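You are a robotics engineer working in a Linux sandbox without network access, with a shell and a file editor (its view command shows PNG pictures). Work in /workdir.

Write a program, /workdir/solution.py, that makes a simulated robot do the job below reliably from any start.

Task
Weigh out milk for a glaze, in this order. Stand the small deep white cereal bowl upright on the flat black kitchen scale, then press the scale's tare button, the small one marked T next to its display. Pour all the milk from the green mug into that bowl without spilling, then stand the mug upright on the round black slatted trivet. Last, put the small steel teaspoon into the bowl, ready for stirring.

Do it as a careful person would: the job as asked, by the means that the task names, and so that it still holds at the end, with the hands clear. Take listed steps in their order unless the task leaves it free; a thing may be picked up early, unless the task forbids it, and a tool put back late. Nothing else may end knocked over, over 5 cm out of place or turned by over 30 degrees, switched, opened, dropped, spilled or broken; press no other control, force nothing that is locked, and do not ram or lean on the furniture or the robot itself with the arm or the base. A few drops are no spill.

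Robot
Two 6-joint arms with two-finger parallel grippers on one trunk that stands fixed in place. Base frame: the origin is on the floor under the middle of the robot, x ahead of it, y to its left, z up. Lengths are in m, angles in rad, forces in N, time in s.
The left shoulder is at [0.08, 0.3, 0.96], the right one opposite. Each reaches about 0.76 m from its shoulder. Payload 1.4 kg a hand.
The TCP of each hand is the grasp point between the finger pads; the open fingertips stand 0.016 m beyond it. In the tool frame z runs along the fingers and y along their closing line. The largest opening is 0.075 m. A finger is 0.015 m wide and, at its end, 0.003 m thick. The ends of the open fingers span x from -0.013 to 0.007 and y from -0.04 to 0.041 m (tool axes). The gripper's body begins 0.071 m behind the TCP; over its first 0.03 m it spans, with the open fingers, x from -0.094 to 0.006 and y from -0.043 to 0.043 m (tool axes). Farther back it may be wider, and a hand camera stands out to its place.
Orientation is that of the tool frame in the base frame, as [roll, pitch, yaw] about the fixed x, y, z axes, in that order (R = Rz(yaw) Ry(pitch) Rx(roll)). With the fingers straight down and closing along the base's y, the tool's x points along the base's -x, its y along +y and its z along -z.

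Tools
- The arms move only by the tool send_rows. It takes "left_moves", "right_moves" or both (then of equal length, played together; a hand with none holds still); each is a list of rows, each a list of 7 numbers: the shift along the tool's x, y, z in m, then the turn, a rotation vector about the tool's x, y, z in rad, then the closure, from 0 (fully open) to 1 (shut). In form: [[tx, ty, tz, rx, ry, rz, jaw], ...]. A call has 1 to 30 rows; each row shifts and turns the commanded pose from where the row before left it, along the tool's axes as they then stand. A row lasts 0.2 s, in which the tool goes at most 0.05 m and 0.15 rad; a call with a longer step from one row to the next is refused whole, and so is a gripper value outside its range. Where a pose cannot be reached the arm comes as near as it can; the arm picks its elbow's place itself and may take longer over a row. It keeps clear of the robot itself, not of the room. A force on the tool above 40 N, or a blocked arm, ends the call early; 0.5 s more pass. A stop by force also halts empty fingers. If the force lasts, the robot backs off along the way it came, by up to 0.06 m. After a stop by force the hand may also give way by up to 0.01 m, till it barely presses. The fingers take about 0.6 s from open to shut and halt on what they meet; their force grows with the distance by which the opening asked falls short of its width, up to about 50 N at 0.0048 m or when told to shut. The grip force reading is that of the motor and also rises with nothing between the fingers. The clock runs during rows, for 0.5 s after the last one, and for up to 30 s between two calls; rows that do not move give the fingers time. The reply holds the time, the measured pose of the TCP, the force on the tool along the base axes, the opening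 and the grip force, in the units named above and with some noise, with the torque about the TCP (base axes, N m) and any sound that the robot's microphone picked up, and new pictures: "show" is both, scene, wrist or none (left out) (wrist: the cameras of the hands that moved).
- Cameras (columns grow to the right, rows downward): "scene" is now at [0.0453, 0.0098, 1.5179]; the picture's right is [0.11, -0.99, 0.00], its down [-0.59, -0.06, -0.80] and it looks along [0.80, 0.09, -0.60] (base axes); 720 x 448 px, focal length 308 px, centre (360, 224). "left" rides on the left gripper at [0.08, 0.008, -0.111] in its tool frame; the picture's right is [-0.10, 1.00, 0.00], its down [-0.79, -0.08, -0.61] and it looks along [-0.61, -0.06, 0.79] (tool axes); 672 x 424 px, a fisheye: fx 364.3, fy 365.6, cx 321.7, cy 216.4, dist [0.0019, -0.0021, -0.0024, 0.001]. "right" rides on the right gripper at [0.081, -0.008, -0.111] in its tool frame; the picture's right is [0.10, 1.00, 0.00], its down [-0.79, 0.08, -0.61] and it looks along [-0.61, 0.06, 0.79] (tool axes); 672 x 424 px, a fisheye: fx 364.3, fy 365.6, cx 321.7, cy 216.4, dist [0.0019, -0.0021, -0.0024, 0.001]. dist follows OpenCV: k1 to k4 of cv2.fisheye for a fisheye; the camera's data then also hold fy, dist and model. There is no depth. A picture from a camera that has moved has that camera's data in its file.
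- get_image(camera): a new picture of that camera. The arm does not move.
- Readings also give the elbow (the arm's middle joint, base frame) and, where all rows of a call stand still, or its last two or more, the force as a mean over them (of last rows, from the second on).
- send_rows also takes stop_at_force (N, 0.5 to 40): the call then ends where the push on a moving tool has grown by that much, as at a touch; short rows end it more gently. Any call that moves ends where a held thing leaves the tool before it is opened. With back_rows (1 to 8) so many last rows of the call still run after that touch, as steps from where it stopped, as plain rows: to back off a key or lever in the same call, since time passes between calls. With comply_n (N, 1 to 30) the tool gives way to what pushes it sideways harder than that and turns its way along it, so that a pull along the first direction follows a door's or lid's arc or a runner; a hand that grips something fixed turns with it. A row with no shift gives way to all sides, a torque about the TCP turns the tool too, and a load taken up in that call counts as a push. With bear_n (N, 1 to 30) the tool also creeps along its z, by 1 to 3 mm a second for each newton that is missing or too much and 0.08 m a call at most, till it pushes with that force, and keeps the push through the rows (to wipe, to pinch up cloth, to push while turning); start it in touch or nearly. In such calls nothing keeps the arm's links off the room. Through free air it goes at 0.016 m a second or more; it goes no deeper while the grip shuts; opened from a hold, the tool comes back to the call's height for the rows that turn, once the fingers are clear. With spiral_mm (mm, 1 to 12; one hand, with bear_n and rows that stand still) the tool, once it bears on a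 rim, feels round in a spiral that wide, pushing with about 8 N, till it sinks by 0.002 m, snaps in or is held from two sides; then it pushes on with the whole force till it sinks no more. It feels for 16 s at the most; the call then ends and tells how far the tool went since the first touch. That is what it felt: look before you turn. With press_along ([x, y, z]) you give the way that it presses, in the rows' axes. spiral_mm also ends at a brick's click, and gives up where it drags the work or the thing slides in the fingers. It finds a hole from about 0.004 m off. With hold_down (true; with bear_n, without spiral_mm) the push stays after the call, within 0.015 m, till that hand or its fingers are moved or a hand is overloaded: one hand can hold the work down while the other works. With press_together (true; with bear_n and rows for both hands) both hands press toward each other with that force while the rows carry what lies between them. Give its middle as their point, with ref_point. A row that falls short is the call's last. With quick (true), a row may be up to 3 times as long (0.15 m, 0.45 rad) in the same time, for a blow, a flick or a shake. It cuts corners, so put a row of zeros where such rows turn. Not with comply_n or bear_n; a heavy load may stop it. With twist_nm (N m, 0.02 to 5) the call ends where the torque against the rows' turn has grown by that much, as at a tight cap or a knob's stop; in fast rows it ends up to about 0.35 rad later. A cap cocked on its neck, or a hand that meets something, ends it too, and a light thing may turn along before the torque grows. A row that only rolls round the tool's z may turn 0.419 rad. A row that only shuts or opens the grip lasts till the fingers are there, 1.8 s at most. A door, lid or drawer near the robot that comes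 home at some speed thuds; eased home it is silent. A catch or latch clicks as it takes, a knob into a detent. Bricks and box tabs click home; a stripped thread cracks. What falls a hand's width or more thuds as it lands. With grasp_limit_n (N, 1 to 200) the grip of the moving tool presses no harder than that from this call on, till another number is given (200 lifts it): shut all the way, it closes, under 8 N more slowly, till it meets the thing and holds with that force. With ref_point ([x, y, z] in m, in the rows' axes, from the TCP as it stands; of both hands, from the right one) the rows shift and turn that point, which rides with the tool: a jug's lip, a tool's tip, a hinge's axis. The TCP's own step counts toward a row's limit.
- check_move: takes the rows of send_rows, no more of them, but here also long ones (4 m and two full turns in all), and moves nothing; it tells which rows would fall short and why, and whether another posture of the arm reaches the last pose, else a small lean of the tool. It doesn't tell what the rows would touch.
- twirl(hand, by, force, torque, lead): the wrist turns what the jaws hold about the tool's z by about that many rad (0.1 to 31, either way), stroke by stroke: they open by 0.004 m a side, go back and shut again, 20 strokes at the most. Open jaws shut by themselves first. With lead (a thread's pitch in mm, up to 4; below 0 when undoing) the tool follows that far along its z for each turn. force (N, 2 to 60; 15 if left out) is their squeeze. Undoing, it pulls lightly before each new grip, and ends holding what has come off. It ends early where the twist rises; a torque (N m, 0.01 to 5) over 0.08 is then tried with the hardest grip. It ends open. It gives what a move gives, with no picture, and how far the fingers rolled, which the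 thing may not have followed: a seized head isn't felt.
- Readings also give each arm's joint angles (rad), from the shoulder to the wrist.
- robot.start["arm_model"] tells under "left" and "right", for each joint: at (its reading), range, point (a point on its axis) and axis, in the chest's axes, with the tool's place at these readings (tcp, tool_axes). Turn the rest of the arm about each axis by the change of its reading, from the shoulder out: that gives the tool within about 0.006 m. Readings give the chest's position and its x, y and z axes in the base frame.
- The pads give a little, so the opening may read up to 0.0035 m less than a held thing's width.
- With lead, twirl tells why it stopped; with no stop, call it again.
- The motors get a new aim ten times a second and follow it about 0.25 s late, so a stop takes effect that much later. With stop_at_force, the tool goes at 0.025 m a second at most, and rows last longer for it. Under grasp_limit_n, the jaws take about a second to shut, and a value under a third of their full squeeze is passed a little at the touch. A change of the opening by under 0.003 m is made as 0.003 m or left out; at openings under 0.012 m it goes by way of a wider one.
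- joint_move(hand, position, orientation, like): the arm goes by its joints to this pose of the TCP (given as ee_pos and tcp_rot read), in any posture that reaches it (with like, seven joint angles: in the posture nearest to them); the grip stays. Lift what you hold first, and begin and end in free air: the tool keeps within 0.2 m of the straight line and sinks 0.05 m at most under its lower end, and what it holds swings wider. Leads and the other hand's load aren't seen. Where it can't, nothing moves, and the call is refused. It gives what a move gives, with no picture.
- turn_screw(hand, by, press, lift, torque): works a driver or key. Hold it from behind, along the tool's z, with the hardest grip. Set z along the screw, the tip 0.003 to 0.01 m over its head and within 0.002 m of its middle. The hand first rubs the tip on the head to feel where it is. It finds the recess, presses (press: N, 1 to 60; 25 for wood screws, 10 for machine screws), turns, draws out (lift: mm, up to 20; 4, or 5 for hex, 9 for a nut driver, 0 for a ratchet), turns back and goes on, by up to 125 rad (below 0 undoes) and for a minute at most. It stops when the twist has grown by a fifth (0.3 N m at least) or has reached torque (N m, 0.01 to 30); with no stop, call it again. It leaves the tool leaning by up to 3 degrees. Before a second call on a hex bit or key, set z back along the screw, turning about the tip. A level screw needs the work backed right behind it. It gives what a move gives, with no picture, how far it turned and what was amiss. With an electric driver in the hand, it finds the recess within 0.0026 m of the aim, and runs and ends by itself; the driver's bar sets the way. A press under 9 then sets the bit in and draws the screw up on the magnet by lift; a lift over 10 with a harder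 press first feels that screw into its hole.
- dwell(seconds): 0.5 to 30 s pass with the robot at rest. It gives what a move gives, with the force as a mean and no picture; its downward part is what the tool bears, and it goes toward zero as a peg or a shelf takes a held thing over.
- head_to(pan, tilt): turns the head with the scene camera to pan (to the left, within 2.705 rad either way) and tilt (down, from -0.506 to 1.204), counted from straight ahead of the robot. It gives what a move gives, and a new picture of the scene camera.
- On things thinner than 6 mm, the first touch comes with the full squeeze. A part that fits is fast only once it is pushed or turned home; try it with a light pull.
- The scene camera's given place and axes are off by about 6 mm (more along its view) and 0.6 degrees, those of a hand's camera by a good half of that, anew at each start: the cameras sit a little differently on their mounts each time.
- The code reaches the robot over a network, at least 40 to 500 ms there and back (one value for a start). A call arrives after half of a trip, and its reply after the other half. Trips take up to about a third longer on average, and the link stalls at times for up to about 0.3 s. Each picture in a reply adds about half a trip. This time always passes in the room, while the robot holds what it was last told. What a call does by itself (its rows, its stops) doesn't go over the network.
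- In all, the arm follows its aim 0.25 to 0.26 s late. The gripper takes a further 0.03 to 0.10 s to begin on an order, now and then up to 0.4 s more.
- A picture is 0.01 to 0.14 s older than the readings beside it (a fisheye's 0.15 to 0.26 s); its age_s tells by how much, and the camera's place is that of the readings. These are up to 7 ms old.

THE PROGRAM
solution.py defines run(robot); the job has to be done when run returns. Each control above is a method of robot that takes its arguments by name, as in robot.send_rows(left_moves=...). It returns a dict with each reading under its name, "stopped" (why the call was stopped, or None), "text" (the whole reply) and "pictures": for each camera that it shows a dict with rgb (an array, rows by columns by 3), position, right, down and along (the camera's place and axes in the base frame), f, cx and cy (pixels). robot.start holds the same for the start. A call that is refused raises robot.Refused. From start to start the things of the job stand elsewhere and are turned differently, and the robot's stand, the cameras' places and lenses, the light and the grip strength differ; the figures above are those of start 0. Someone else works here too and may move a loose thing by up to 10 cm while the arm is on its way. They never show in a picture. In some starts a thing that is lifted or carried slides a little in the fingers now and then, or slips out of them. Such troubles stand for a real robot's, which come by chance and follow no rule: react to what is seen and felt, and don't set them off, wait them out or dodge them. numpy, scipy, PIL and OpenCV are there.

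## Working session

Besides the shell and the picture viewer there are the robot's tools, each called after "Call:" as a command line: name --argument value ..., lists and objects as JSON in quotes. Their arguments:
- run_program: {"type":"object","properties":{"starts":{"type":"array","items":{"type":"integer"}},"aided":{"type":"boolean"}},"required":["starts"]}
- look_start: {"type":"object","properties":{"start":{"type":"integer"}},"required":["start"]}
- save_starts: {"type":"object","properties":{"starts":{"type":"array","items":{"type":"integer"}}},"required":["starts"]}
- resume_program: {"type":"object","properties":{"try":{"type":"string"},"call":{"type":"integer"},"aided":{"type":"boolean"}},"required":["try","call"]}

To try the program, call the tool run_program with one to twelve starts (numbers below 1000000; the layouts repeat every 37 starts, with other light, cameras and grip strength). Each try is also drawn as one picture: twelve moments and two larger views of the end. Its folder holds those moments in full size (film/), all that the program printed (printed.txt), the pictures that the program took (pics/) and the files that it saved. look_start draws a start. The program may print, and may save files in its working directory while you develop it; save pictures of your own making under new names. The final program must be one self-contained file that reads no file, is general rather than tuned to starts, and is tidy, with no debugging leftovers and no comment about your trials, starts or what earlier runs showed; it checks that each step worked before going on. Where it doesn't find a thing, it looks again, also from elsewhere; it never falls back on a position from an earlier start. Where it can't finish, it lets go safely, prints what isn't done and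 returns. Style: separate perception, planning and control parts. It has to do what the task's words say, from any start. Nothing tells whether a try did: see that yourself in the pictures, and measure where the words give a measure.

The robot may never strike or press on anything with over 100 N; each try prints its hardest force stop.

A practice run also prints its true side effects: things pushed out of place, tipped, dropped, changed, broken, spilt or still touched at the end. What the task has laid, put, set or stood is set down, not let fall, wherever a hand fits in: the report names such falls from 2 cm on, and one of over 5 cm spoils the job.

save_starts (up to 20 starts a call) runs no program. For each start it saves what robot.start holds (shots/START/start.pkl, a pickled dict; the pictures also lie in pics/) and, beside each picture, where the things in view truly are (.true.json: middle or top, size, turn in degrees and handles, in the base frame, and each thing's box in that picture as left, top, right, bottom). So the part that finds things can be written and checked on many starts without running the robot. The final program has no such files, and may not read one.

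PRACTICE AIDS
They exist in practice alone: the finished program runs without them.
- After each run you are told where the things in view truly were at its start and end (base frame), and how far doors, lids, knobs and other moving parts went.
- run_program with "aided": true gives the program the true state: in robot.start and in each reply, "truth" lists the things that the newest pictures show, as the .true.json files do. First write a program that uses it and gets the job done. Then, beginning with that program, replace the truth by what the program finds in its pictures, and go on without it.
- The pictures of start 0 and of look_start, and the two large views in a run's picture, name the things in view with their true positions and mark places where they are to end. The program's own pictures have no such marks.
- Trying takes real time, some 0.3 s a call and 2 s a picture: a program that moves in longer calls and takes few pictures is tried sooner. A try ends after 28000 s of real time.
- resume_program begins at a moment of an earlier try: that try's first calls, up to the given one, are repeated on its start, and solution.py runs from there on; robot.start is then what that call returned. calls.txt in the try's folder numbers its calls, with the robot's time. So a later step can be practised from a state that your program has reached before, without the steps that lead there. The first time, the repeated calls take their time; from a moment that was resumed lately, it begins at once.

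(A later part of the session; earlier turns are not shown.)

```bash
cd /workdir; cat src/a_base.py src/b_see.py
```

```text
"""Weigh out milk for a glaze.

The left arm stands the bowl on the scale and presses tare. The right arm turns the mug until it can
take it by the handle, pours the milk and stands the mug on the trivet. The left arm then lays the
teaspoon into the bowl. Each step is checked, and begun afresh after a setback.

Parts: geometry, perception, planning, control, and the job that strings them together.
"""

from itertools import product

import cv2
import numpy as np
from scipy.spatial.transform import Rotation

rad = np.radians
UP = np.array([0.0, 0.0, 1.0])
SIDES = ("left", "right")
OUTLINED = ("scale", "trivet", "bowl", "mug")

# Sizes of the things (m). A thing's frame lies in the middle of its foot.
TABLE_Z = 0.88
BOWL_R, BOWL_H = 0.075, 0.068
BOWL_WALL = np.array([[0.030, 0.0], [0.053, 0.018], [0.063, 0.032], [0.070, 0.050], [0.075, 0.068]])
SCALE_W, SCALE_D, SCALE_H = 0.169, 0.2195, 0.018
DISPLAY_AT, DISPLAY_W, DISPLAY_D = np.array([0.0, -0.0856, SCALE_H]), 0.0604, 0.025
BUTTON = np.array([0.055, -0.0858, 0.021])
MUG_R, MUG_H = 0.039, 0.095
MUG_HANDLE = np.array([[0.043, 0, 0.077], [0.052, 0, 0.083], [0.061, 0, 0.080], [0.068, 0, 0.071],
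                       [0.072, 0, 0.058], [0.070, 0, 0.045], [0.064, 0, 0.034], [0.055, 0, 0.024],
                       [0.045, 0, 0.019]])
TRIVET_R, TRIVET_H = 0.090, 0.018
FOOT_R = {"bowl": 0.030, "mug": 0.036, "spoon": 0.0}
# Along the spoon, from the end of its handle to its tip: place, half width and height.
SPOON = 0.001 * np.array([[-70, 2, 2], [-62, 5, 2], [-40, 4.7, 3.5], [-20, 3.5, 7.5], [0, 2.5, 11], [18, 1.8, 13],
                          [24, 3, 12], [30, 10, 11], [38, 13.5, 10], [47, 14.5, 10], [56, 13, 10], [64, 9, 10],
                          [70, 2, 10]])

# The hand, in tool axes.
FULL_OPENING = 0.075
FINGER_EDGE = 0.001 * np.array([[3, 24.5, -50], [3, 21, -40], [3, 12.6, -20], [3, 8.6, -10], [3, 6.2, 0],
                                [3, 3.7, 14], [3, 2.5, 17.5], [2, 0, 17.5], [-13, 0, 12], [-23, 0, 0],
                                [-35, 0, -20], [-46, 0, -36], [-50, 0, -50]])


class Setback(Exception):
    """Something did not go as planned, and the step has to be begun afresh."""


# ======================================================================================
# Geometry
# ======================================================================================

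def norm(v):
    return float(np.linalg.norm(v))


def unit(v):
    return np.asarray(v, float) / norm(v)


def wrap(angle):
    return (angle + np.pi) % (2 * np.pi) - np.pi


def turn(vector):
    return Rotation.from_rotvec(vector).as_matrix()


def turn_of(matrix):
    return Rotation.from_matrix(matrix).as_rotvec()


def heading(angle):
    return np.array([np.cos(angle), np.sin(angle), 0.0])


def azimuth(v):
    return float(np.arctan2(v[1], v[0]))


def arc(radius, z, start, end, count, closed=False):
    a = np.linspace(start, end, count, endpoint=not closed)
    return np.column_stack([radius * np.cos(a), radius * np.sin(a), np.full(count, z)])


def circle(radius, z, count):
    return arc(radius, z, 0, 2 * np.pi, count, closed=True)


def spread(points, count, closed=True):
    """Evenly spaced points along a polyline."""
    points = np.vstack([points, points[:1]]) if closed else np.asarray(points)
    s = np.r_[0, np.cumsum(np.linalg.norm(np.diff(points, axis=0), axis=1))]
    t = (np.arange(count) + 0.5) / count * s[-1]
    return np.column_stack([np.interp(t, s, column) for column in points.T])


def rounded_rectangle(width, depth, corner, z):
    signs = [(1, 1), (-1, 1), (-1, -1), (1, -1)]
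    return np.vstack([arc(corner, z, k * np.pi / 2, (k + 1) * np.pi / 2, 7)
                      + [sx * (width / 2 - corner), sy * (depth / 2 - corner), 0]
                      for k, (sx, sy) in enumerate(signs)])


class Pose:
    """A rigid transform. Twists are six numbers in base axes: a turn, then a shift."""

    def __init__(self, p, R=None):
        self.p = np.array(p, float)
        self.R = np.eye(3) if R is None else np.array(R, float)

    def __matmul__(self, other):
        if isinstance(other, Pose):
            return Pose(self.p + self.R @ other.p, self.R @ other.R)
        return np.asarray(other) @ self.R.T + self.p

    def inverse(self):
        return Pose(-self.R.T @ self.p, self.R.T)

    def shifted(self, shift):
        return Pose(self.p + shift, self.R)

    def turned(self, vector, about):
        Q = turn(vector)
        return Pose(about + Q @ (self.p - about), Q @ self.R)

    def twisted(self, twist):
        return Pose(self.p + twist[3:], turn(twist[:3]) @ self.R)

    def twist_to(self, other):
        return np.r_[turn_of(other.R @ self.R.T), other.p - self.p]

    def toward(self, other, share):
        return self.twisted(share * self.twist_to(other))

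    @property
    def yaw(self):
        return azimuth(self.R[:, 0])

    @property
    def tilt(self):
        return float(np.arccos(np.clip(self.R[2, 2], -1, 1)))


def upright(p, yaw=0.0):
    return Pose(p, turn(UP * yaw))


def tool_at(p, bearing, pitch, roll=0.0, point=(0, 0, 0)):
    """The tool pose with `point` (tool axes) at p and the fingers along `bearing`, `pitch`
    below level. With no roll they close sideways and the camera hangs below them."""
    z = np.cos(pitch) * heading(bearing) - np.sin(pitch) * UP
    y = heading(bearing + np.pi / 2)
    R = np.column_stack([np.cross(y, z), y, z]) @ turn([0, 0, roll])
    return Pose(p - R @ np.asarray(point, float), R)


def distance_to(name, pose, points):
    """How far points lie outside a thing, taken as a simple solid."""
    if name == "handle":
        return np.linalg.norm(points[..., None, :] - pose @ MUG_HANDLE, axis=-1).min(-1) - 0.007
    x, y, z = np.moveaxis(pose.inverse() @ points, -1, 0)
    if name == "scale":
        aside, top = np.maximum(np.abs(x) - SCALE_W / 2, np.abs(y) - SCALE_D / 2), SCALE_H
    elif name == "bowl":
        aside, top = np.hypot(x, y) - np.interp(z, BOWL_WALL[:, 1], BOWL_WALL[:, 0]), BOWL_H
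    elif name == "trivet":
        aside, top = np.hypot(x, y) - TRIVET_R, TRIVET_H
    elif name == "mug":
        aside, top = np.hypot(x, y) - MUG_R, MUG_H
    else:
        aside, top = np.hypot(np.maximum(np.abs(x) - 0.056, 0), y) - SPOON[:, 1].max(), SPOON[:, 2].max()
    beyond = np.maximum(z - top, -z)
    return np.where((aside > 0) & (beyond > 0), np.hypot(aside, beyond), np.maximum(aside, beyond))


class Kinematics:
    """Closed-form model of one arm, with its measures taken from the robot's own arm model."""

    MOVING = [0, 1, 3, 4, 5, 6]

    def __init__(self, start, side):
        model = start["arm_model"][side]
        at, points, self.limits = (np.array(model[key])[self.MOVING] for key in ("at", "point", "range"))
        self.sign = 1 if side == "left" else -1
        self.base = np.array(start["chest position"]) + [points[0, 0], points[0, 1], points[1, 2]]
        upper, fore = points[2] - points[1], points[3] - points[2]
        self.offset = norm((points[1] - points[0])[:2])
        self.upper, self.fore = norm(upper), norm(fore)
        self.straight = at[2] - np.arccos(unit(upper) @ unit(fore))
        in_tool = (points - model["tcp"]) @ np.array(model["tool_axes"]).T
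        self.wrist = np.array([in_tool[5, 0], 0.0, in_tool[4, 2]])
        self.link = in_tool[4, 2] - in_tool[3, 2]

    def chain(self, q):
        """Shoulder, elbow, wrist joint and wrist centre, then the tool's pose."""
        out = heading(-self.sign * q[0])
        pitch = q[1] + q[2] + q[3]

        def leaning(angle):
            return np.sin(angle) * out + np.cos(angle) * UP

        joints = self.base + np.cumsum([self.offset * out, self.upper * leaning(q[1]),
                                        self.fore * leaning(q[1] + q[2] - self.straight),
                                        self.link * leaning(pitch)], axis=0)
        swing, roll = self.sign * (q[4] - np.pi / 2), -self.sign * q[5]
        z = np.cos(swing) * leaning(pitch) + np.sin(swing) * np.array([-out[1], out[0], 0.0])
        x = leaning(pitch + np.pi / 2)
        y = np.cross(z, x)
        c, s = np.cos(roll), np.sin(roll)
        R = np.column_stack([c * x + s * y, c * y - s * x, z])
        return joints, Pose(joints[3] - R @ self.wrist, R)

    def pose(self, q):
        return self.chain(q)[1]

    def solve(self, pose):
        """The joint angles, and how much farther the arm could stretch (below 0: out of reach)."""
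        centre = pose @ self.wrist - self.base
        bearing = azimuth(centre)
        out, side = heading(bearing), heading(bearing + np.pi / 2)
        z = pose.R[:, 2]
        pitch = wrap(np.arctan2(z @ out, z[2]) - np.pi / 2) + np.pi / 2
        swing = np.arcsin(np.clip(z @ side, -1, 1))
        r = centre @ out - self.offset - self.link * np.sin(pitch)
        h = centre[2] - self.link * np.cos(pitch)
        span = np.hypot(r, h)
        bend = np.arccos(np.clip((span ** 2 - self.upper ** 2 - self.fore ** 2)
                                 / (2 * self.upper * self.fore), -1, 1))
        lift = np.arctan2(r, h) - np.arctan2(self.fore * np.sin(bend), self.upper + self.fore * np.cos(bend))
        x = np.cos(pitch) * out - np.sin(pitch) * UP
        roll = np.arctan2(z @ np.cross(x, pose.R[:, 0]), pose.R[:, 0] @ x)
        q = np.array([-self.sign * bearing, lift, bend + self.straight, pitch - lift - bend - self.straight,
                      np.pi / 2 + self.sign * swing, -self.sign * roll])
        return q, self.upper + self.fore - span

    def room(self, q):
        """The least angle that is left to a joint's end."""
        return min(np.min(q - self.limits[:, 0]), np.min(self.limits[:, 1] - q))

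    def jacobian(self, q):
        joints, tool = self.chain(q)
        out = heading(-self.sign * q[0])
        side = np.array([-out[1], out[0], 0.0])
        pitch = q[1] + q[2] + q[3]
        axes = np.array([-self.sign * UP, side, side, side,
                         self.sign * (np.sin(pitch) * UP - np.cos(pitch) * out), -self.sign * tool.R[:, 2]])
        origins = np.vstack([self.base, joints, joints[3]])
        return np.vstack([axes.T, np.cross(axes, tool.p - origins).T])

    def bearing(self, p):
        return azimuth(p - self.base)

    def distance(self, p):
        return norm((p - self.base)[:2])


def read_pose(reply, side):
    return Pose(reply[side + "_ee_pos"], Rotation.from_euler("xyz", reply[side + "_tcp_rot"]).as_matrix())


def read_joints(reply, side):
    return np.array(reply[side + "_joint angles"])[Kinematics.MOVING]


# ======================================================================================
# Perception
# ======================================================================================

class Camera:
    """A pinhole or fisheye camera; the pose's axes are right, down and along."""

    def __init__(self, data, pose=None):
        self.data = data
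        if pose is None:
            u, _, vt = np.linalg.svd(np.column_stack([data["right"], data["down"], data["along"]]))
            pose = Pose(data["position"], u @ vt)
        self.pose = pose
        self.focal = np.array([data["f"], data.get("fy", data["f"])])
        self.fisheye = data.get("model") == "fisheye"
        self.centre = np.array([data["cx"], data["cy"]]) - (0.0 if self.fisheye else 0.5)

    def at(self, pose):
        return Camera(self.data, pose)

    def project(self, points):
        v = (points - self.pose.p) @ self.pose.R
        if not self.fisheye:
            return v[..., :2] / np.maximum(v[..., 2:], 0.02) * self.focal + self.centre
        r = np.maximum(np.hypot(v[..., 0], v[..., 1]), 1e-9)
        angle = np.arctan2(r, v[..., 2])
        bent = angle * np.polyval([*self.data["dist"][::-1], 1.0], np.minimum(angle, 1.3) ** 2)
        return v[..., :2] * (bent / r)[..., None] * self.focal + self.centre

    def pixels_per_metre(self, points):
        return self.focal[0] / np.linalg.norm(points - self.pose.p, axis=-1)


def sample(image, pixels, border=cv2.BORDER_REPLICATE):
    grid = np.ascontiguousarray(pixels, np.float32).reshape(-1, pixels.shape[-2], 2)
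    values = cv2.remap(image, grid, None, cv2.INTER_LINEAR, borderMode=border)
    return values.reshape(pixels.shape[:-1] + image.shape[2:])


class Picture:
    """A picture, with maps in which each kind of thing stands out from the wooden top."""

    def __init__(self, data, source):
        self.source = source
        self.camera = self.nominal = Camera(data)
        self.rgb = cv2.GaussianBlur(data["rgb"].astype(np.float32), (0, 0), 0.8)
        red, green, blue = cv2.split(np.log(self.rgb + 12))
        self.maps = {"grey": blue - 1.15 * red, "dark": -0.6 * red, "white": 1.5 * blue - red,
                     "green": 2 * green - 2.3 * red, "bright": 0.6 * green, "steel": blue - 1.65 * red,
                     "glaze": np.minimum(green - red + 0.1, green - blue - 0.2)}
        self.free = np.ones(red.shape, np.float32)

    def hide(self, hulls):
        """Leave out of account what lies within these point sets (in pixels)."""
        covered = np.zeros(self.free.shape, np.uint8)
        for pixels in hulls:
            cv2.fillConvexPoly(covered, cv2.convexHull(np.clip(pixels, -3000, 3000).astype(np.int32)), 1)
        self.free = 1.0 - cv2.dilate(covered, np.ones((7, 7), np.uint8)).astype(np.float32)

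    def sees(self, pixels):
        return sample(self.free, pixels, cv2.BORDER_CONSTANT) > 0.99

    def values(self, kind, points):
        """A map's values at points in the base frame, and whether they are in view."""
        pixels = self.camera.project(points)
        return sample(self.maps[kind], pixels), self.sees(pixels)

    def contrast(self, kind, pixels, normals, gap):
        """How much more of this kind the inside of each outline point shows than the outside."""
        inner, outer = pixels - gap * normals, pixels + gap * normals
        step = sample(self.maps[kind], inner) - sample(self.maps[kind], outer)
        return np.clip(step, -0.6, 0.6) * (self.sees(inner) & self.sees(outer))

    def edges(self, kind, pixels, normals, reach):
        """Along each normal, the distance to the best edge within `reach` pixels, and whether there is one."""
        offsets = np.arange(-reach - 4, reach + 4.01, 0.5)
        line = pixels[:, None] + normals[:, None] * offsets[:, None]
        values, seen = sample(self.maps[kind], line), self.sees(line)
        steps = (values[:, 4:-12] - values[:, 12:-4]) * (seen[:, 4:-12] & seen[:, 12:-4])
        offsets = offsets[8:-8]
        best = np.argmax(steps * (1 - 0.3 * (offsets / reach) ** 2), axis=1)
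        rows = np.arange(len(pixels))
        colours = sample(self.rgb, line)[rows[:, None], best[:, None] + np.arange(2, 15)]
        span = colours[:, 0] - colours[:, -1]
        mix = np.einsum("nkc,nc->nk", colours - colours[:, -1:], span) / (np.sum(span ** 2, 1)[:, None] + 1e-6)
        return offsets[best] + 0.5 * (np.clip(mix, 0, 1).sum(1) - 6.5), steps[rows, best] > 0.15
< truncated lines 353-490 >
        return Pose(np.zeros(3)).twisted(self.mean[self.block[name]]) @ self.anchor[name]

    def slide(self, name):
        """How far the middle of a held thing has moved in the fingers since they shut on it."""
        middle = 0.04 * UP
        return norm(self.in_hand(name) @ middle - self.anchor[name] @ middle)

    def thing(self, name):
        if name in self.carrier:
            return self.hand(self.carrier[name]) @ self.in_hand(name)
        return self.anchor[name].twisted(self.mean[self.block[name]])

    def thing_errors(self, name):
        """How a thing's twist depends on the state, and the point about which it turns."""
        if name not in self.carrier:
            return np.eye(len(self.mean))[self.block[name]], self.thing(name).p
        hand, matrix = self.hand(self.carrier[name]), self.present_errors(self.carrier[name])
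        matrix[:, self.block[name]] = np.kron(np.eye(2), hand.R)
        return matrix, hand.p

    def put(self, name, pose, carrier=None):
        """Start a thing's estimate afresh, at rest or in a hand."""
        block, spreads = self.block[name], self.RESTING + [0, 0, 0.2 * (name == "scale"), 0, 0, 0]
        self.forget(name)
        if carrier:
            self.carrier[name], pose, spreads = carrier, self.hand(carrier).inverse() @ pose, self.HELD
        self.anchor[name] = pose
        self.mean[block] = self.cov[block, :] = self.cov[:, block] = 0
        self.cov[block, block] = np.diag(spreads ** 2)

    def forget(self, name):
        self.anchor.pop(name, None)
        self.carrier.pop(name, None)

    def turn_to(self, name, yaw):
        self.anchor[name] = upright(self.anchor[name].p, yaw)

    def loosen(self, name):
        """Allow for a held thing having slid in the fingers."""
        self.cov[self.block[name], self.block[name]] += np.diag(self.HELD ** 2)

    def height_under(self, p):
        """The height of what a thing at p would stand on."""
        for name, height in (("scale", SCALE_H), ("trivet", TRIVET_H)):
            if self.knows(name) and distance_to(name, self.thing(name), np.r_[p[:2], TABLE_Z + height / 2]) < 0:
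                return TABLE_Z + height
        return TABLE_Z

    def gaps(self, points, ignore=()):
        """How far points lie from the table and from the things on it."""
        gaps = np.ones(points.shape[:-1]) if "table" in ignore else points[..., 2] - TABLE_Z
        for name in self.resting():
            for part in {name, "handle" if name == "mug" else name} - set(ignore):
                gaps = np.minimum(gaps, distance_to(part, self.thing(name), points))
        return gaps

    def unhidden(self, points, eye, names, behind=0.0):
        """Whether the line of sight to each point, drawn on behind it, misses these things."""
        toward = (eye - points) / np.linalg.norm(eye - points, axis=-1, keepdims=True)
        rays = points[..., None, :] + np.arange(-behind, 0.2, 0.006)[:, None] * toward[..., None, :]
        clear = np.ones(points.shape[:-1], bool)
        for name in filter(self.knows, names):
            clear &= distance_to(name, self.thing(name), rays).min(-1) > 0.003
        return clear

    # ---- taking in a picture

    def take(self, source):
        """The newest picture of a camera, with the robot's own parts masked."""
        picture = Picture(self.link.reply["pictures"][source], source)
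        for side in SIDES:
            q, block = read_joints(self.link.reply, side), self.block[side + " drift"]
            kept = self.drift_kept(side, q)
            self.mean[block] *= kept
            self.cov[block, :] *= kept
            self.cov[:, block] *= kept
            self.cov[block, block] += np.diag((1.02 - kept ** 2) * self.DRIFT ** 2)
            self.last_joints[side] = q
        self.mask_robot(picture)
        return picture

    def mask_robot(self, picture):
        picture.camera = camera = self.camera(picture)[0]
        ball = np.vstack([np.eye(3), -np.eye(3)])
        finger = np.vstack([spread(FINGER_EDGE, 40), [[0.004, 0.027, -0.054], [0.004, 0.026, -0.07]]])
        body = np.array(list(product((-0.094, 0.006), (-0.06, 0.06), (-0.066, -0.085))))
        parts = []
        for side in SIDES if picture.source == "scene" else [picture.source]:
            hand, shift = self.hand(side), [0, self.link.reply[side + "_opening"] / 2, 0]
            parts += [hand @ ((finger + shift) * [1, sign, 1]) for sign in (1, -1)] + [hand @ body]
            if picture.source == "scene":
                joints = self.kinematics[side].chain(read_joints(self.link.reply, side))[0]
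                joints = np.vstack([joints, hand @ [[-0.044, 0, -0.1], [0.085, 0, -0.115]]])
                parts += [np.vstack([a + r * ball, b + r * ball])
                          for a, b, r in zip(joints, joints[1:], (0.06, 0.06, 0.055, 0.045, 0.022))]
        picture.hide([camera.project(part) for part in parts])

    def curves(self, picture, name):
        """A thing's outlines, or the fingers', each with its points in the base frame."""
        if name == "fingers":
            hand = self.hand(picture.source)
            return [(o, hand @ o.points) for o in finger_outlines(self.link.reply[picture.source + "_opening"])]
        pose = self.thing(name)
        return [(o, pose @ o.points) for o in outlines(name, pose.inverse() @ picture.camera.pose.p)]

    def measure(self, picture, name, reach):
        """Edge misfits (in standard deviations) with their gradients, and the number of points in view."""
        camera, by_mount, by_hand = self.camera(picture)
        picture.camera = camera
        misfits, gradients, in_view = [np.zeros(0)], [np.zeros((0, len(self.mean)))], 0
        for outline, points in self.curves(picture, name):
            pixels, normals = outline.seen(camera, points)
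            offsets, found = picture.edges(outline.kind, pixels, normals, reach)
            visible = outline.used & picture.sees(pixels - 3 * normals) & picture.sees(pixels + 3 * normals)
            visible &= self.unhidden(points, camera.pose.p, {"bowl", "mug"} - {name})
            in_view += visible.sum()
            keep = found & visible
            if not keep.any():
                continue
            points, normals = points[keep], normals[keep]
            moves = camera.project(points + 1e-5 * np.eye(3)[:, None]) - camera.project(points)
            g = np.einsum("knc,nc->nk", moves, normals) / 1e-5
            rows = -np.hstack([np.cross(points - camera.pose.p, g), g])
            if name == "fingers":
                rows, model_error = rows @ by_mount, 0.0002
            else:
                by_thing, pivot = self.thing_errors(name)
                rows = rows @ (by_mount + by_hand) + np.hstack([np.cross(points - pivot, g), g]) @ by_thing
                model_error = 0.0006
            deviation = np.hypot(0.5, model_error * camera.pixels_per_metre(points))
            misfits.append(offsets[keep] / deviation)
            gradients.append(rows / deviation[:, None])
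        return np.concatenate(misfits), np.vstack(gradients), in_view

    def support(self, picture, name):
        """The share of a thing's visible outline that lies on edges, or None if too little is in view."""
        misfits, _, in_view = self.measure(picture, name, 3)
        return np.sum(np.abs(misfits) < 2) / in_view if in_view >= 20 else None

    def align(self, picture, names, by, block):
        """Turn the camera, by way of one block of the state, until the outlines lie near their edges."""
        camera, variances = picture.camera, np.diag(by @ self.cov @ by.T)
        steps = np.arange(0, min(2.5 * np.sqrt(variances[:3].sum() / 3 + variances[3:].sum() / 0.06), 0.14), 0.01)
        steps = np.r_[-steps[:0:-1], steps]
        turns = np.array(sorted(product(steps, steps, [0.0]), key=norm)) @ camera.pose.R.T
        scores = np.zeros(len(turns))
        for name in names:
            for outline, points in self.curves(picture, name):
                pixels, normals = outline.seen(camera, points)
                moved = camera.project(points - np.cross(turns[:, None], points - camera.pose.p))
                scores += picture.contrast(outline.kind, pixels + moved - camera.project(points), normals, 4) @ outline.used
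        self.mean[block] += np.linalg.lstsq(by[:, block], np.r_[turns[np.argmax(scores)], 0, 0, 0], rcond=None)[0]

    def fit(self, picture, names, reaches=(10, 6, 3, 3), align=None):
        """One filter update from the edges of these things. Those that do not lie where they were
        believed to are left out; returns the support of each."""
        prior, information = self.mean.copy(), np.linalg.inv(self.cov)
        supports, names = {}, list(names)
        while names:
            if align:
                self.align(picture, names, *align)
            for reach in reaches:
                parts = [self.measure(picture, name, reach) for name in names]
                misfit, H = np.concatenate([p[0] for p in parts]), np.vstack([p[1] for p in parts])
                step = np.zeros(len(prior))
                for width in (reach, reach / 2, reach / 3):
                    weight = 0.2 / (1 + ((misfit - H @ step) / width) ** 2)
                    normal = information + H.T @ (H * weight[:, None])
                    step = np.linalg.solve(normal, H.T @ (weight * misfit) - information @ (self.mean - prior))
                self.mean += step
            supports.update({name: self.support(picture, name) for name in names})
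            worst = min(names, key=lambda name: -1 if supports[name] is None else supports[name])
            if (supports[worst] or 0) >= self.SUPPORTED:
                self.cov = np.linalg.inv(normal)
                self.cov = (self.cov + self.cov.T) / 2
                break
            names = [name for name in names if name != worst and supports[name] is not None]
            self.mean = prior.copy()
            picture.camera = self.camera(picture)[0]
        picture.camera = self.camera(picture)[0]
        return supports

    def fit_fingers(self, picture):
        """Learn how a hand's camera sits on its mount from the fingers in its picture."""
        picture.hide([])
        self.fit(picture, ["fingers"], align=(self.camera(picture)[1], self.block[picture.source + " camera"]))
        self.mask_robot(picture)

    def likeliest_slide(self, picture, name):
        """The twist in the plane of the finger pads by which a held thing's outlines show best."""
        hand, camera = self.hand(self.carrier[name]), picture.camera
        shifts = np.arange(-0.021, 0.022, 0.007)
        slides = [np.array([0, pivot, 0, x, 0, z]) for pivot, x, z in product(rad(range(-48, 49, 8)), shifts, shifts)]

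        def score(slide):
            pose = hand @ Pose(np.zeros(3)).twisted(self.mean[self.block[name]] + slide) @ self.anchor[name]
            return sum(picture.contrast(outline.kind, *outline.seen(camera, pose @ outline.points), gap).mean()
                       for outline, gap in product(outlines(name, pose.inverse() @ camera.pose.p), (8, 18)))

        return max(slides, key=score)

    def track(self, picture, name):
        """Fit a held thing where it was held, and if it shows badly there, also where it may have slid to."""
        mean, cov, outcomes = self.mean.copy(), self.cov.copy(), []
        for slid in (False, True):
            self.mean, self.cov = mean.copy(), cov.copy()
            if slid:
                self.mean[self.block[name]] += self.likeliest_slide(picture, name)
            support = self.fit(picture, [name], (30, 18, 10, 6, 3, 3))[name]
            if not slid or (support or 0) > max(outcomes[0][0], self.SUPPORTED) + 0.1:
                outcomes.append((support, self.mean, self.cov))
            if support is None or support > 0.85:
                break
        support, self.mean, self.cov = outcomes[-1]
        picture.camera = self.camera(picture)[0]
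        return support

    def update(self, picture):
        """Take in all things that a picture shows; returns the support of each."""
        held = [name for name in OUTLINED if name in self.carrier]
        resting = [name for name in OUTLINED if name in self.resting()]
        if picture.source == "scene":
            return self.fit(picture, held + resting)
        supports = {name: self.track(picture, name) for name in held if self.carrier[name] == picture.source}
        by_hand = self.camera(picture)[2], self.block[picture.source + " drift"]
        return {**supports, **self.fit(picture, resting, (14, 10, 6, 3, 3), align=by_hand)}

    # ---- finding a thing anew

    def search(self, picture, name, region):
        """The poses on the table, within a region, at which a thing's outlines show best."""
        camera, step = picture.camera, 0.012 if name == "scale" else 0.008
        places = table_grid(region, step).reshape(-1, 3)
        eyes = camera.pose.p - places
        gap = max(2.0, 0.7 * step * camera.pixels_per_metre(places.mean(0)))
        if name == "scale":
            yaws = np.outer(np.arange(0, 2 * np.pi, rad(10)), np.ones(len(places)))
        else:
            yaws = np.arctan2(eyes[:, 1], eyes[:, 0])[None]
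        scores = np.zeros(yaws.shape)
        for outline in outlines(name, np.array([norm(eyes.mean(0)[:2]), 0, eyes[0, 2]])):
            kind = "dark" if name == "trivet" else outline.kind
            for score, yaw in zip(scores, yaws):
                points = placed(outline.points[::2], places, yaw)
                score += picture.contrast(kind, *outline.seen(camera, points), gap).sum(1)
        best, poses = scores.max(0), []
        for _ in range(3):
            k = np.argmax(best)
            poses.append(upright(places[k], yaws[np.argmax(scores[:, k]), k]))
            best = np.where(np.linalg.norm(places - places[k], axis=1) < 0.04, -np.inf, best)
        return poses

    def locate(self, picture, name, region):
        """Find a thing anew within a region. Nothing changes if it does not show there."""
        if name == "spoon":
            pose = find_spoon(self, picture, region)
            if pose:
                self.put(name, pose)
            return pose is not None
        before = self.mean.copy(), self.cov.copy(), dict(self.anchor)
        for pose in self.search(picture, name, region):
            if name != "scale" and self.knows(name):
                pose = upright(pose.p, self.thing(name).yaw)
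            sight = picture.camera.pose.p - pose.p
            raised = pose.shifted(sight / sight[2] * SCALE_H)
            stacked = name in ("bowl", "mug") and self.height_under(raised.p) > TABLE_Z
            self.put(name, raised if stacked else pose)
            if (self.fit(picture, [name])[name] or 0) >= self.SUPPORTED + 0.1:
                return True
            self.mean, self.cov, self.anchor = before[0].copy(), before[1].copy(), dict(before[2])
            picture.camera = self.camera(picture)[0]
        return False
```

```bash
cd /workdir; sed -n 85,235p src/b_see.py
```

```text
        colours = sample(self.rgb, line)[rows[:, None], best[:, None] + np.arange(2, 15)]
        span = colours[:, 0] - colours[:, -1]
        mix = np.einsum("nkc,nc->nk", colours - colours[:, -1:], span) / (np.sum(span ** 2, 1)[:, None] + 1e-6)
        return offsets[best] + 0.5 * (np.clip(mix, 0, 1).sum(1) - 6.5), steps[rows, best] > 0.15


class Outline:
    """A closed curve on a thing, the kind of map that is high inside it, and how far the visible
    edge lies outside it (for the middle line of a round bar)."""

    def __init__(self, points, kind, swell=0.0, used=None):
        self.points, self.kind, self.swell = points, kind, swell
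        self.used = np.ones(len(points), bool) if used is None else used

    def seen(self, camera, points):
        """Pixels and outward normals, given the curve's points in the base frame."""
        pixels = camera.project(points)
        along = np.roll(pixels, -1, axis=-2) - np.roll(pixels, 1, axis=-2)
        normals = along[..., ::-1] * [1, -1] / (np.linalg.norm(along, axis=-1, keepdims=True) + 1e-9)
        outward = np.sum(normals * (pixels - pixels.mean(-2, keepdims=True)), axis=(-1, -2), keepdims=True)
        normals = normals * np.sign(outward)
        return pixels + normals * self.swell * camera.pixels_per_metre(points)[..., None], normals


def outlines(name, eye):
    """The outlines of a thing in its own frame, as they show from `eye` (in that frame).
    Level outlines are left out where they are seen too nearly edge on."""
    if name == "mug":
        facing = azimuth(eye)
        half = np.arccos(MUG_R / max(norm(eye[:2]), 1.05 * MUG_R))
        foot = arc(MUG_R - 0.003, 0.002, facing - half, facing + half, 21)
        wall = arc(MUG_R, 0.008, facing - half, facing + half, 2)
        rim = arc(MUG_R + 0.0003, MUG_H, facing + half, facing - half, 21)
        return [Outline(spread(np.vstack([foot, wall[1:], rim, wall[:1]]), 72), "green")]
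    if name == "bowl":
        rim = Outline(circle(BOWL_R - 0.002, BOWL_H - 0.0005, 64), "white", 0.002)
        return [rim] if eye[2] - BOWL_H > 0.14 * norm(eye[:2]) else []
    if eye[2] - SCALE_H < 0.25 * norm(eye[:2]):
        return []
    if name == "trivet":
        return [Outline(circle(TRIVET_R - 0.004, TRIVET_H - 0.0035, 64), "grey", 0.004)]
    plate = rounded_rectangle(SCALE_W - 0.002, SCALE_D - 0.002, 0.019, SCALE_H - 0.001)
    display = rounded_rectangle(DISPLAY_W, DISPLAY_D, 0.0005, 0.0) + DISPLAY_AT
    return [Outline(spread(plate, 80), "grey", 0.001), Outline(spread(display, 28), "bright")]


def finger_outlines(opening):
    """The fingers as their own camera sees them, in tool axes."""
    loop = spread(FINGER_EDGE, 44) + [0, opening / 2, 0]
    return [Outline(loop * [1, sign, 1], "dark", used=loop[:, 2] > -0.042) for sign in (1, -1)]


def placed(points, places, yaws):
    """Copies of a set of points, one for each upright pose."""
    c, s = np.cos(yaws)[:, None], np.sin(yaws)[:, None]
    x, y, z = points.T
    return places[:, None] + np.stack([c * x - s * y, s * x + c * y, z + 0 * c], axis=-1)


def table_grid(region, step):
    """Points on the table within a region (x from, x to, y from, y to), as rows and columns."""
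    xs, ys = np.arange(region[0], region[1], step), np.arange(region[2], region[3], step)
    return np.stack(np.meshgrid(xs, ys, [TABLE_Z], indexing="ij"), axis=-1)[:, :, 0]


def region_round(p, reach):
    return p[0] - reach, p[0] + reach, p[1] - reach, p[1] + reach


class Belief:
    """A Kalman filter over where the things are and how far the cameras and hands lie from where
    they are read. Every picture corrects all of it, by the edges of the things in view."""

    RESTING = np.array([1e-4, 1e-4, 1e-4, 0.02, 0.02, 2e-4])
    HELD = np.array([0.1, 0.1, 0.1, 0.005, 0.005, 0.005])
    DRIFT = np.array([0.004] * 3 + [0.0013] * 3)
    SUPPORTED = 0.5

    def __init__(self, link):
        self.link = link
        self.kinematics = {side: Kinematics(link.reply, side) for side in SIDES}
        spreads = {"scene": [0.011] * 3 + [0.007] * 3}
        for side in SIDES:
            spreads[side] = [0.022] * 6 + [0.04] * 3 + [0.015] * 3 + [0.003] * 3
            spreads[side + " drift"] = self.DRIFT
            spreads[side + " camera"] = [0.007] * 3 + [0.004] * 3
        spreads.update({name: self.RESTING for name in (*OUTLINED, "spoon")})
        ends = np.cumsum([len(s) for s in spreads.values()])
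        self.block = {name: slice(end - len(s), end) for (name, s), end in zip(spreads.items(), ends)}
        self.mean = np.zeros(ends[-1])
        self.cov = np.diag(np.concatenate(list(spreads.values())) ** 2)
        self.anchor, self.carrier, self.last_joints = {}, {}, {}

    # ---- the hands

    def drift_kept(self, side, q):
        """The share of the hand's unexplained error at the last picture that still holds at q."""
        last = self.last_joints.get(side)
        return 0.0 if last is None else np.exp(-norm(q - last) ** 2 / 0.6)

    def hand_errors(self, side, q, R):
        """The matrix that takes the state to the twist from a hand's reading to its true pose:
        offsets of the joints, their flex, offsets of the tool, and a drift."""
        J = self.kinematics[side].jacobian(q)
        matrix = np.zeros((6, len(self.mean)))
        matrix[:, self.block[side]] = np.hstack([J, -J[:, 1:4] * J[5, 1:4], np.kron(np.eye(2), R)])
        matrix[:, self.block[side + " drift"]] = np.eye(6) * self.drift_kept(side, q)
        return matrix

    def present_errors(self, side):
        return self.hand_errors(side, read_joints(self.link.reply, side), read_pose(self.link.reply, side).R)

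    def hand(self, side):
        return read_pose(self.link.reply, side).twisted(self.present_errors(side) @ self.mean)

    def camera(self, picture):
        """The true camera of a picture, and how its twist depends on the state: by way of
        its mount, and by way of the hand that carries it."""
        side, pose = picture.source, picture.nominal.pose
        by_mount, by_hand = np.zeros((2, 6, len(self.mean)))
        by_mount[:, self.block["scene" if side == "scene" else side + " camera"]] = np.kron(np.eye(2), pose.R)
        pose = pose.twisted(by_mount @ self.mean)
        if side != "scene":
            read = read_pose(self.link.reply, side)
            pose = self.hand(side) @ read.inverse() @ pose
            by_hand = self.present_errors(side)
            by_hand[3:] += np.cross(by_hand[:3].T, pose.p - read.p).T
        return picture.nominal.at(pose), by_mount, by_hand

    # ---- the things

    def knows(self, name):
        return name in self.anchor

    def resting(self):
        return [name for name in self.anchor if name not in self.carrier]

    def carried(self, side):
        return next((name for name, carrier in self.carrier.items() if carrier == side), None)

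    def in_hand(self, name):
        """A held thing's pose in tool axes."""
        return Pose(np.zeros(3)).twisted(self.mean[self.block[name]]) @ self.anchor[name]

    def slide(self, name):
        """How far the middle of a held thing has moved in the fingers since they shut on it."""
        middle = 0.04 * UP
        return norm(self.in_hand(name) @ middle - self.anchor[name] @ middle)

    def thing(self, name):
        if name in self.carrier:
```

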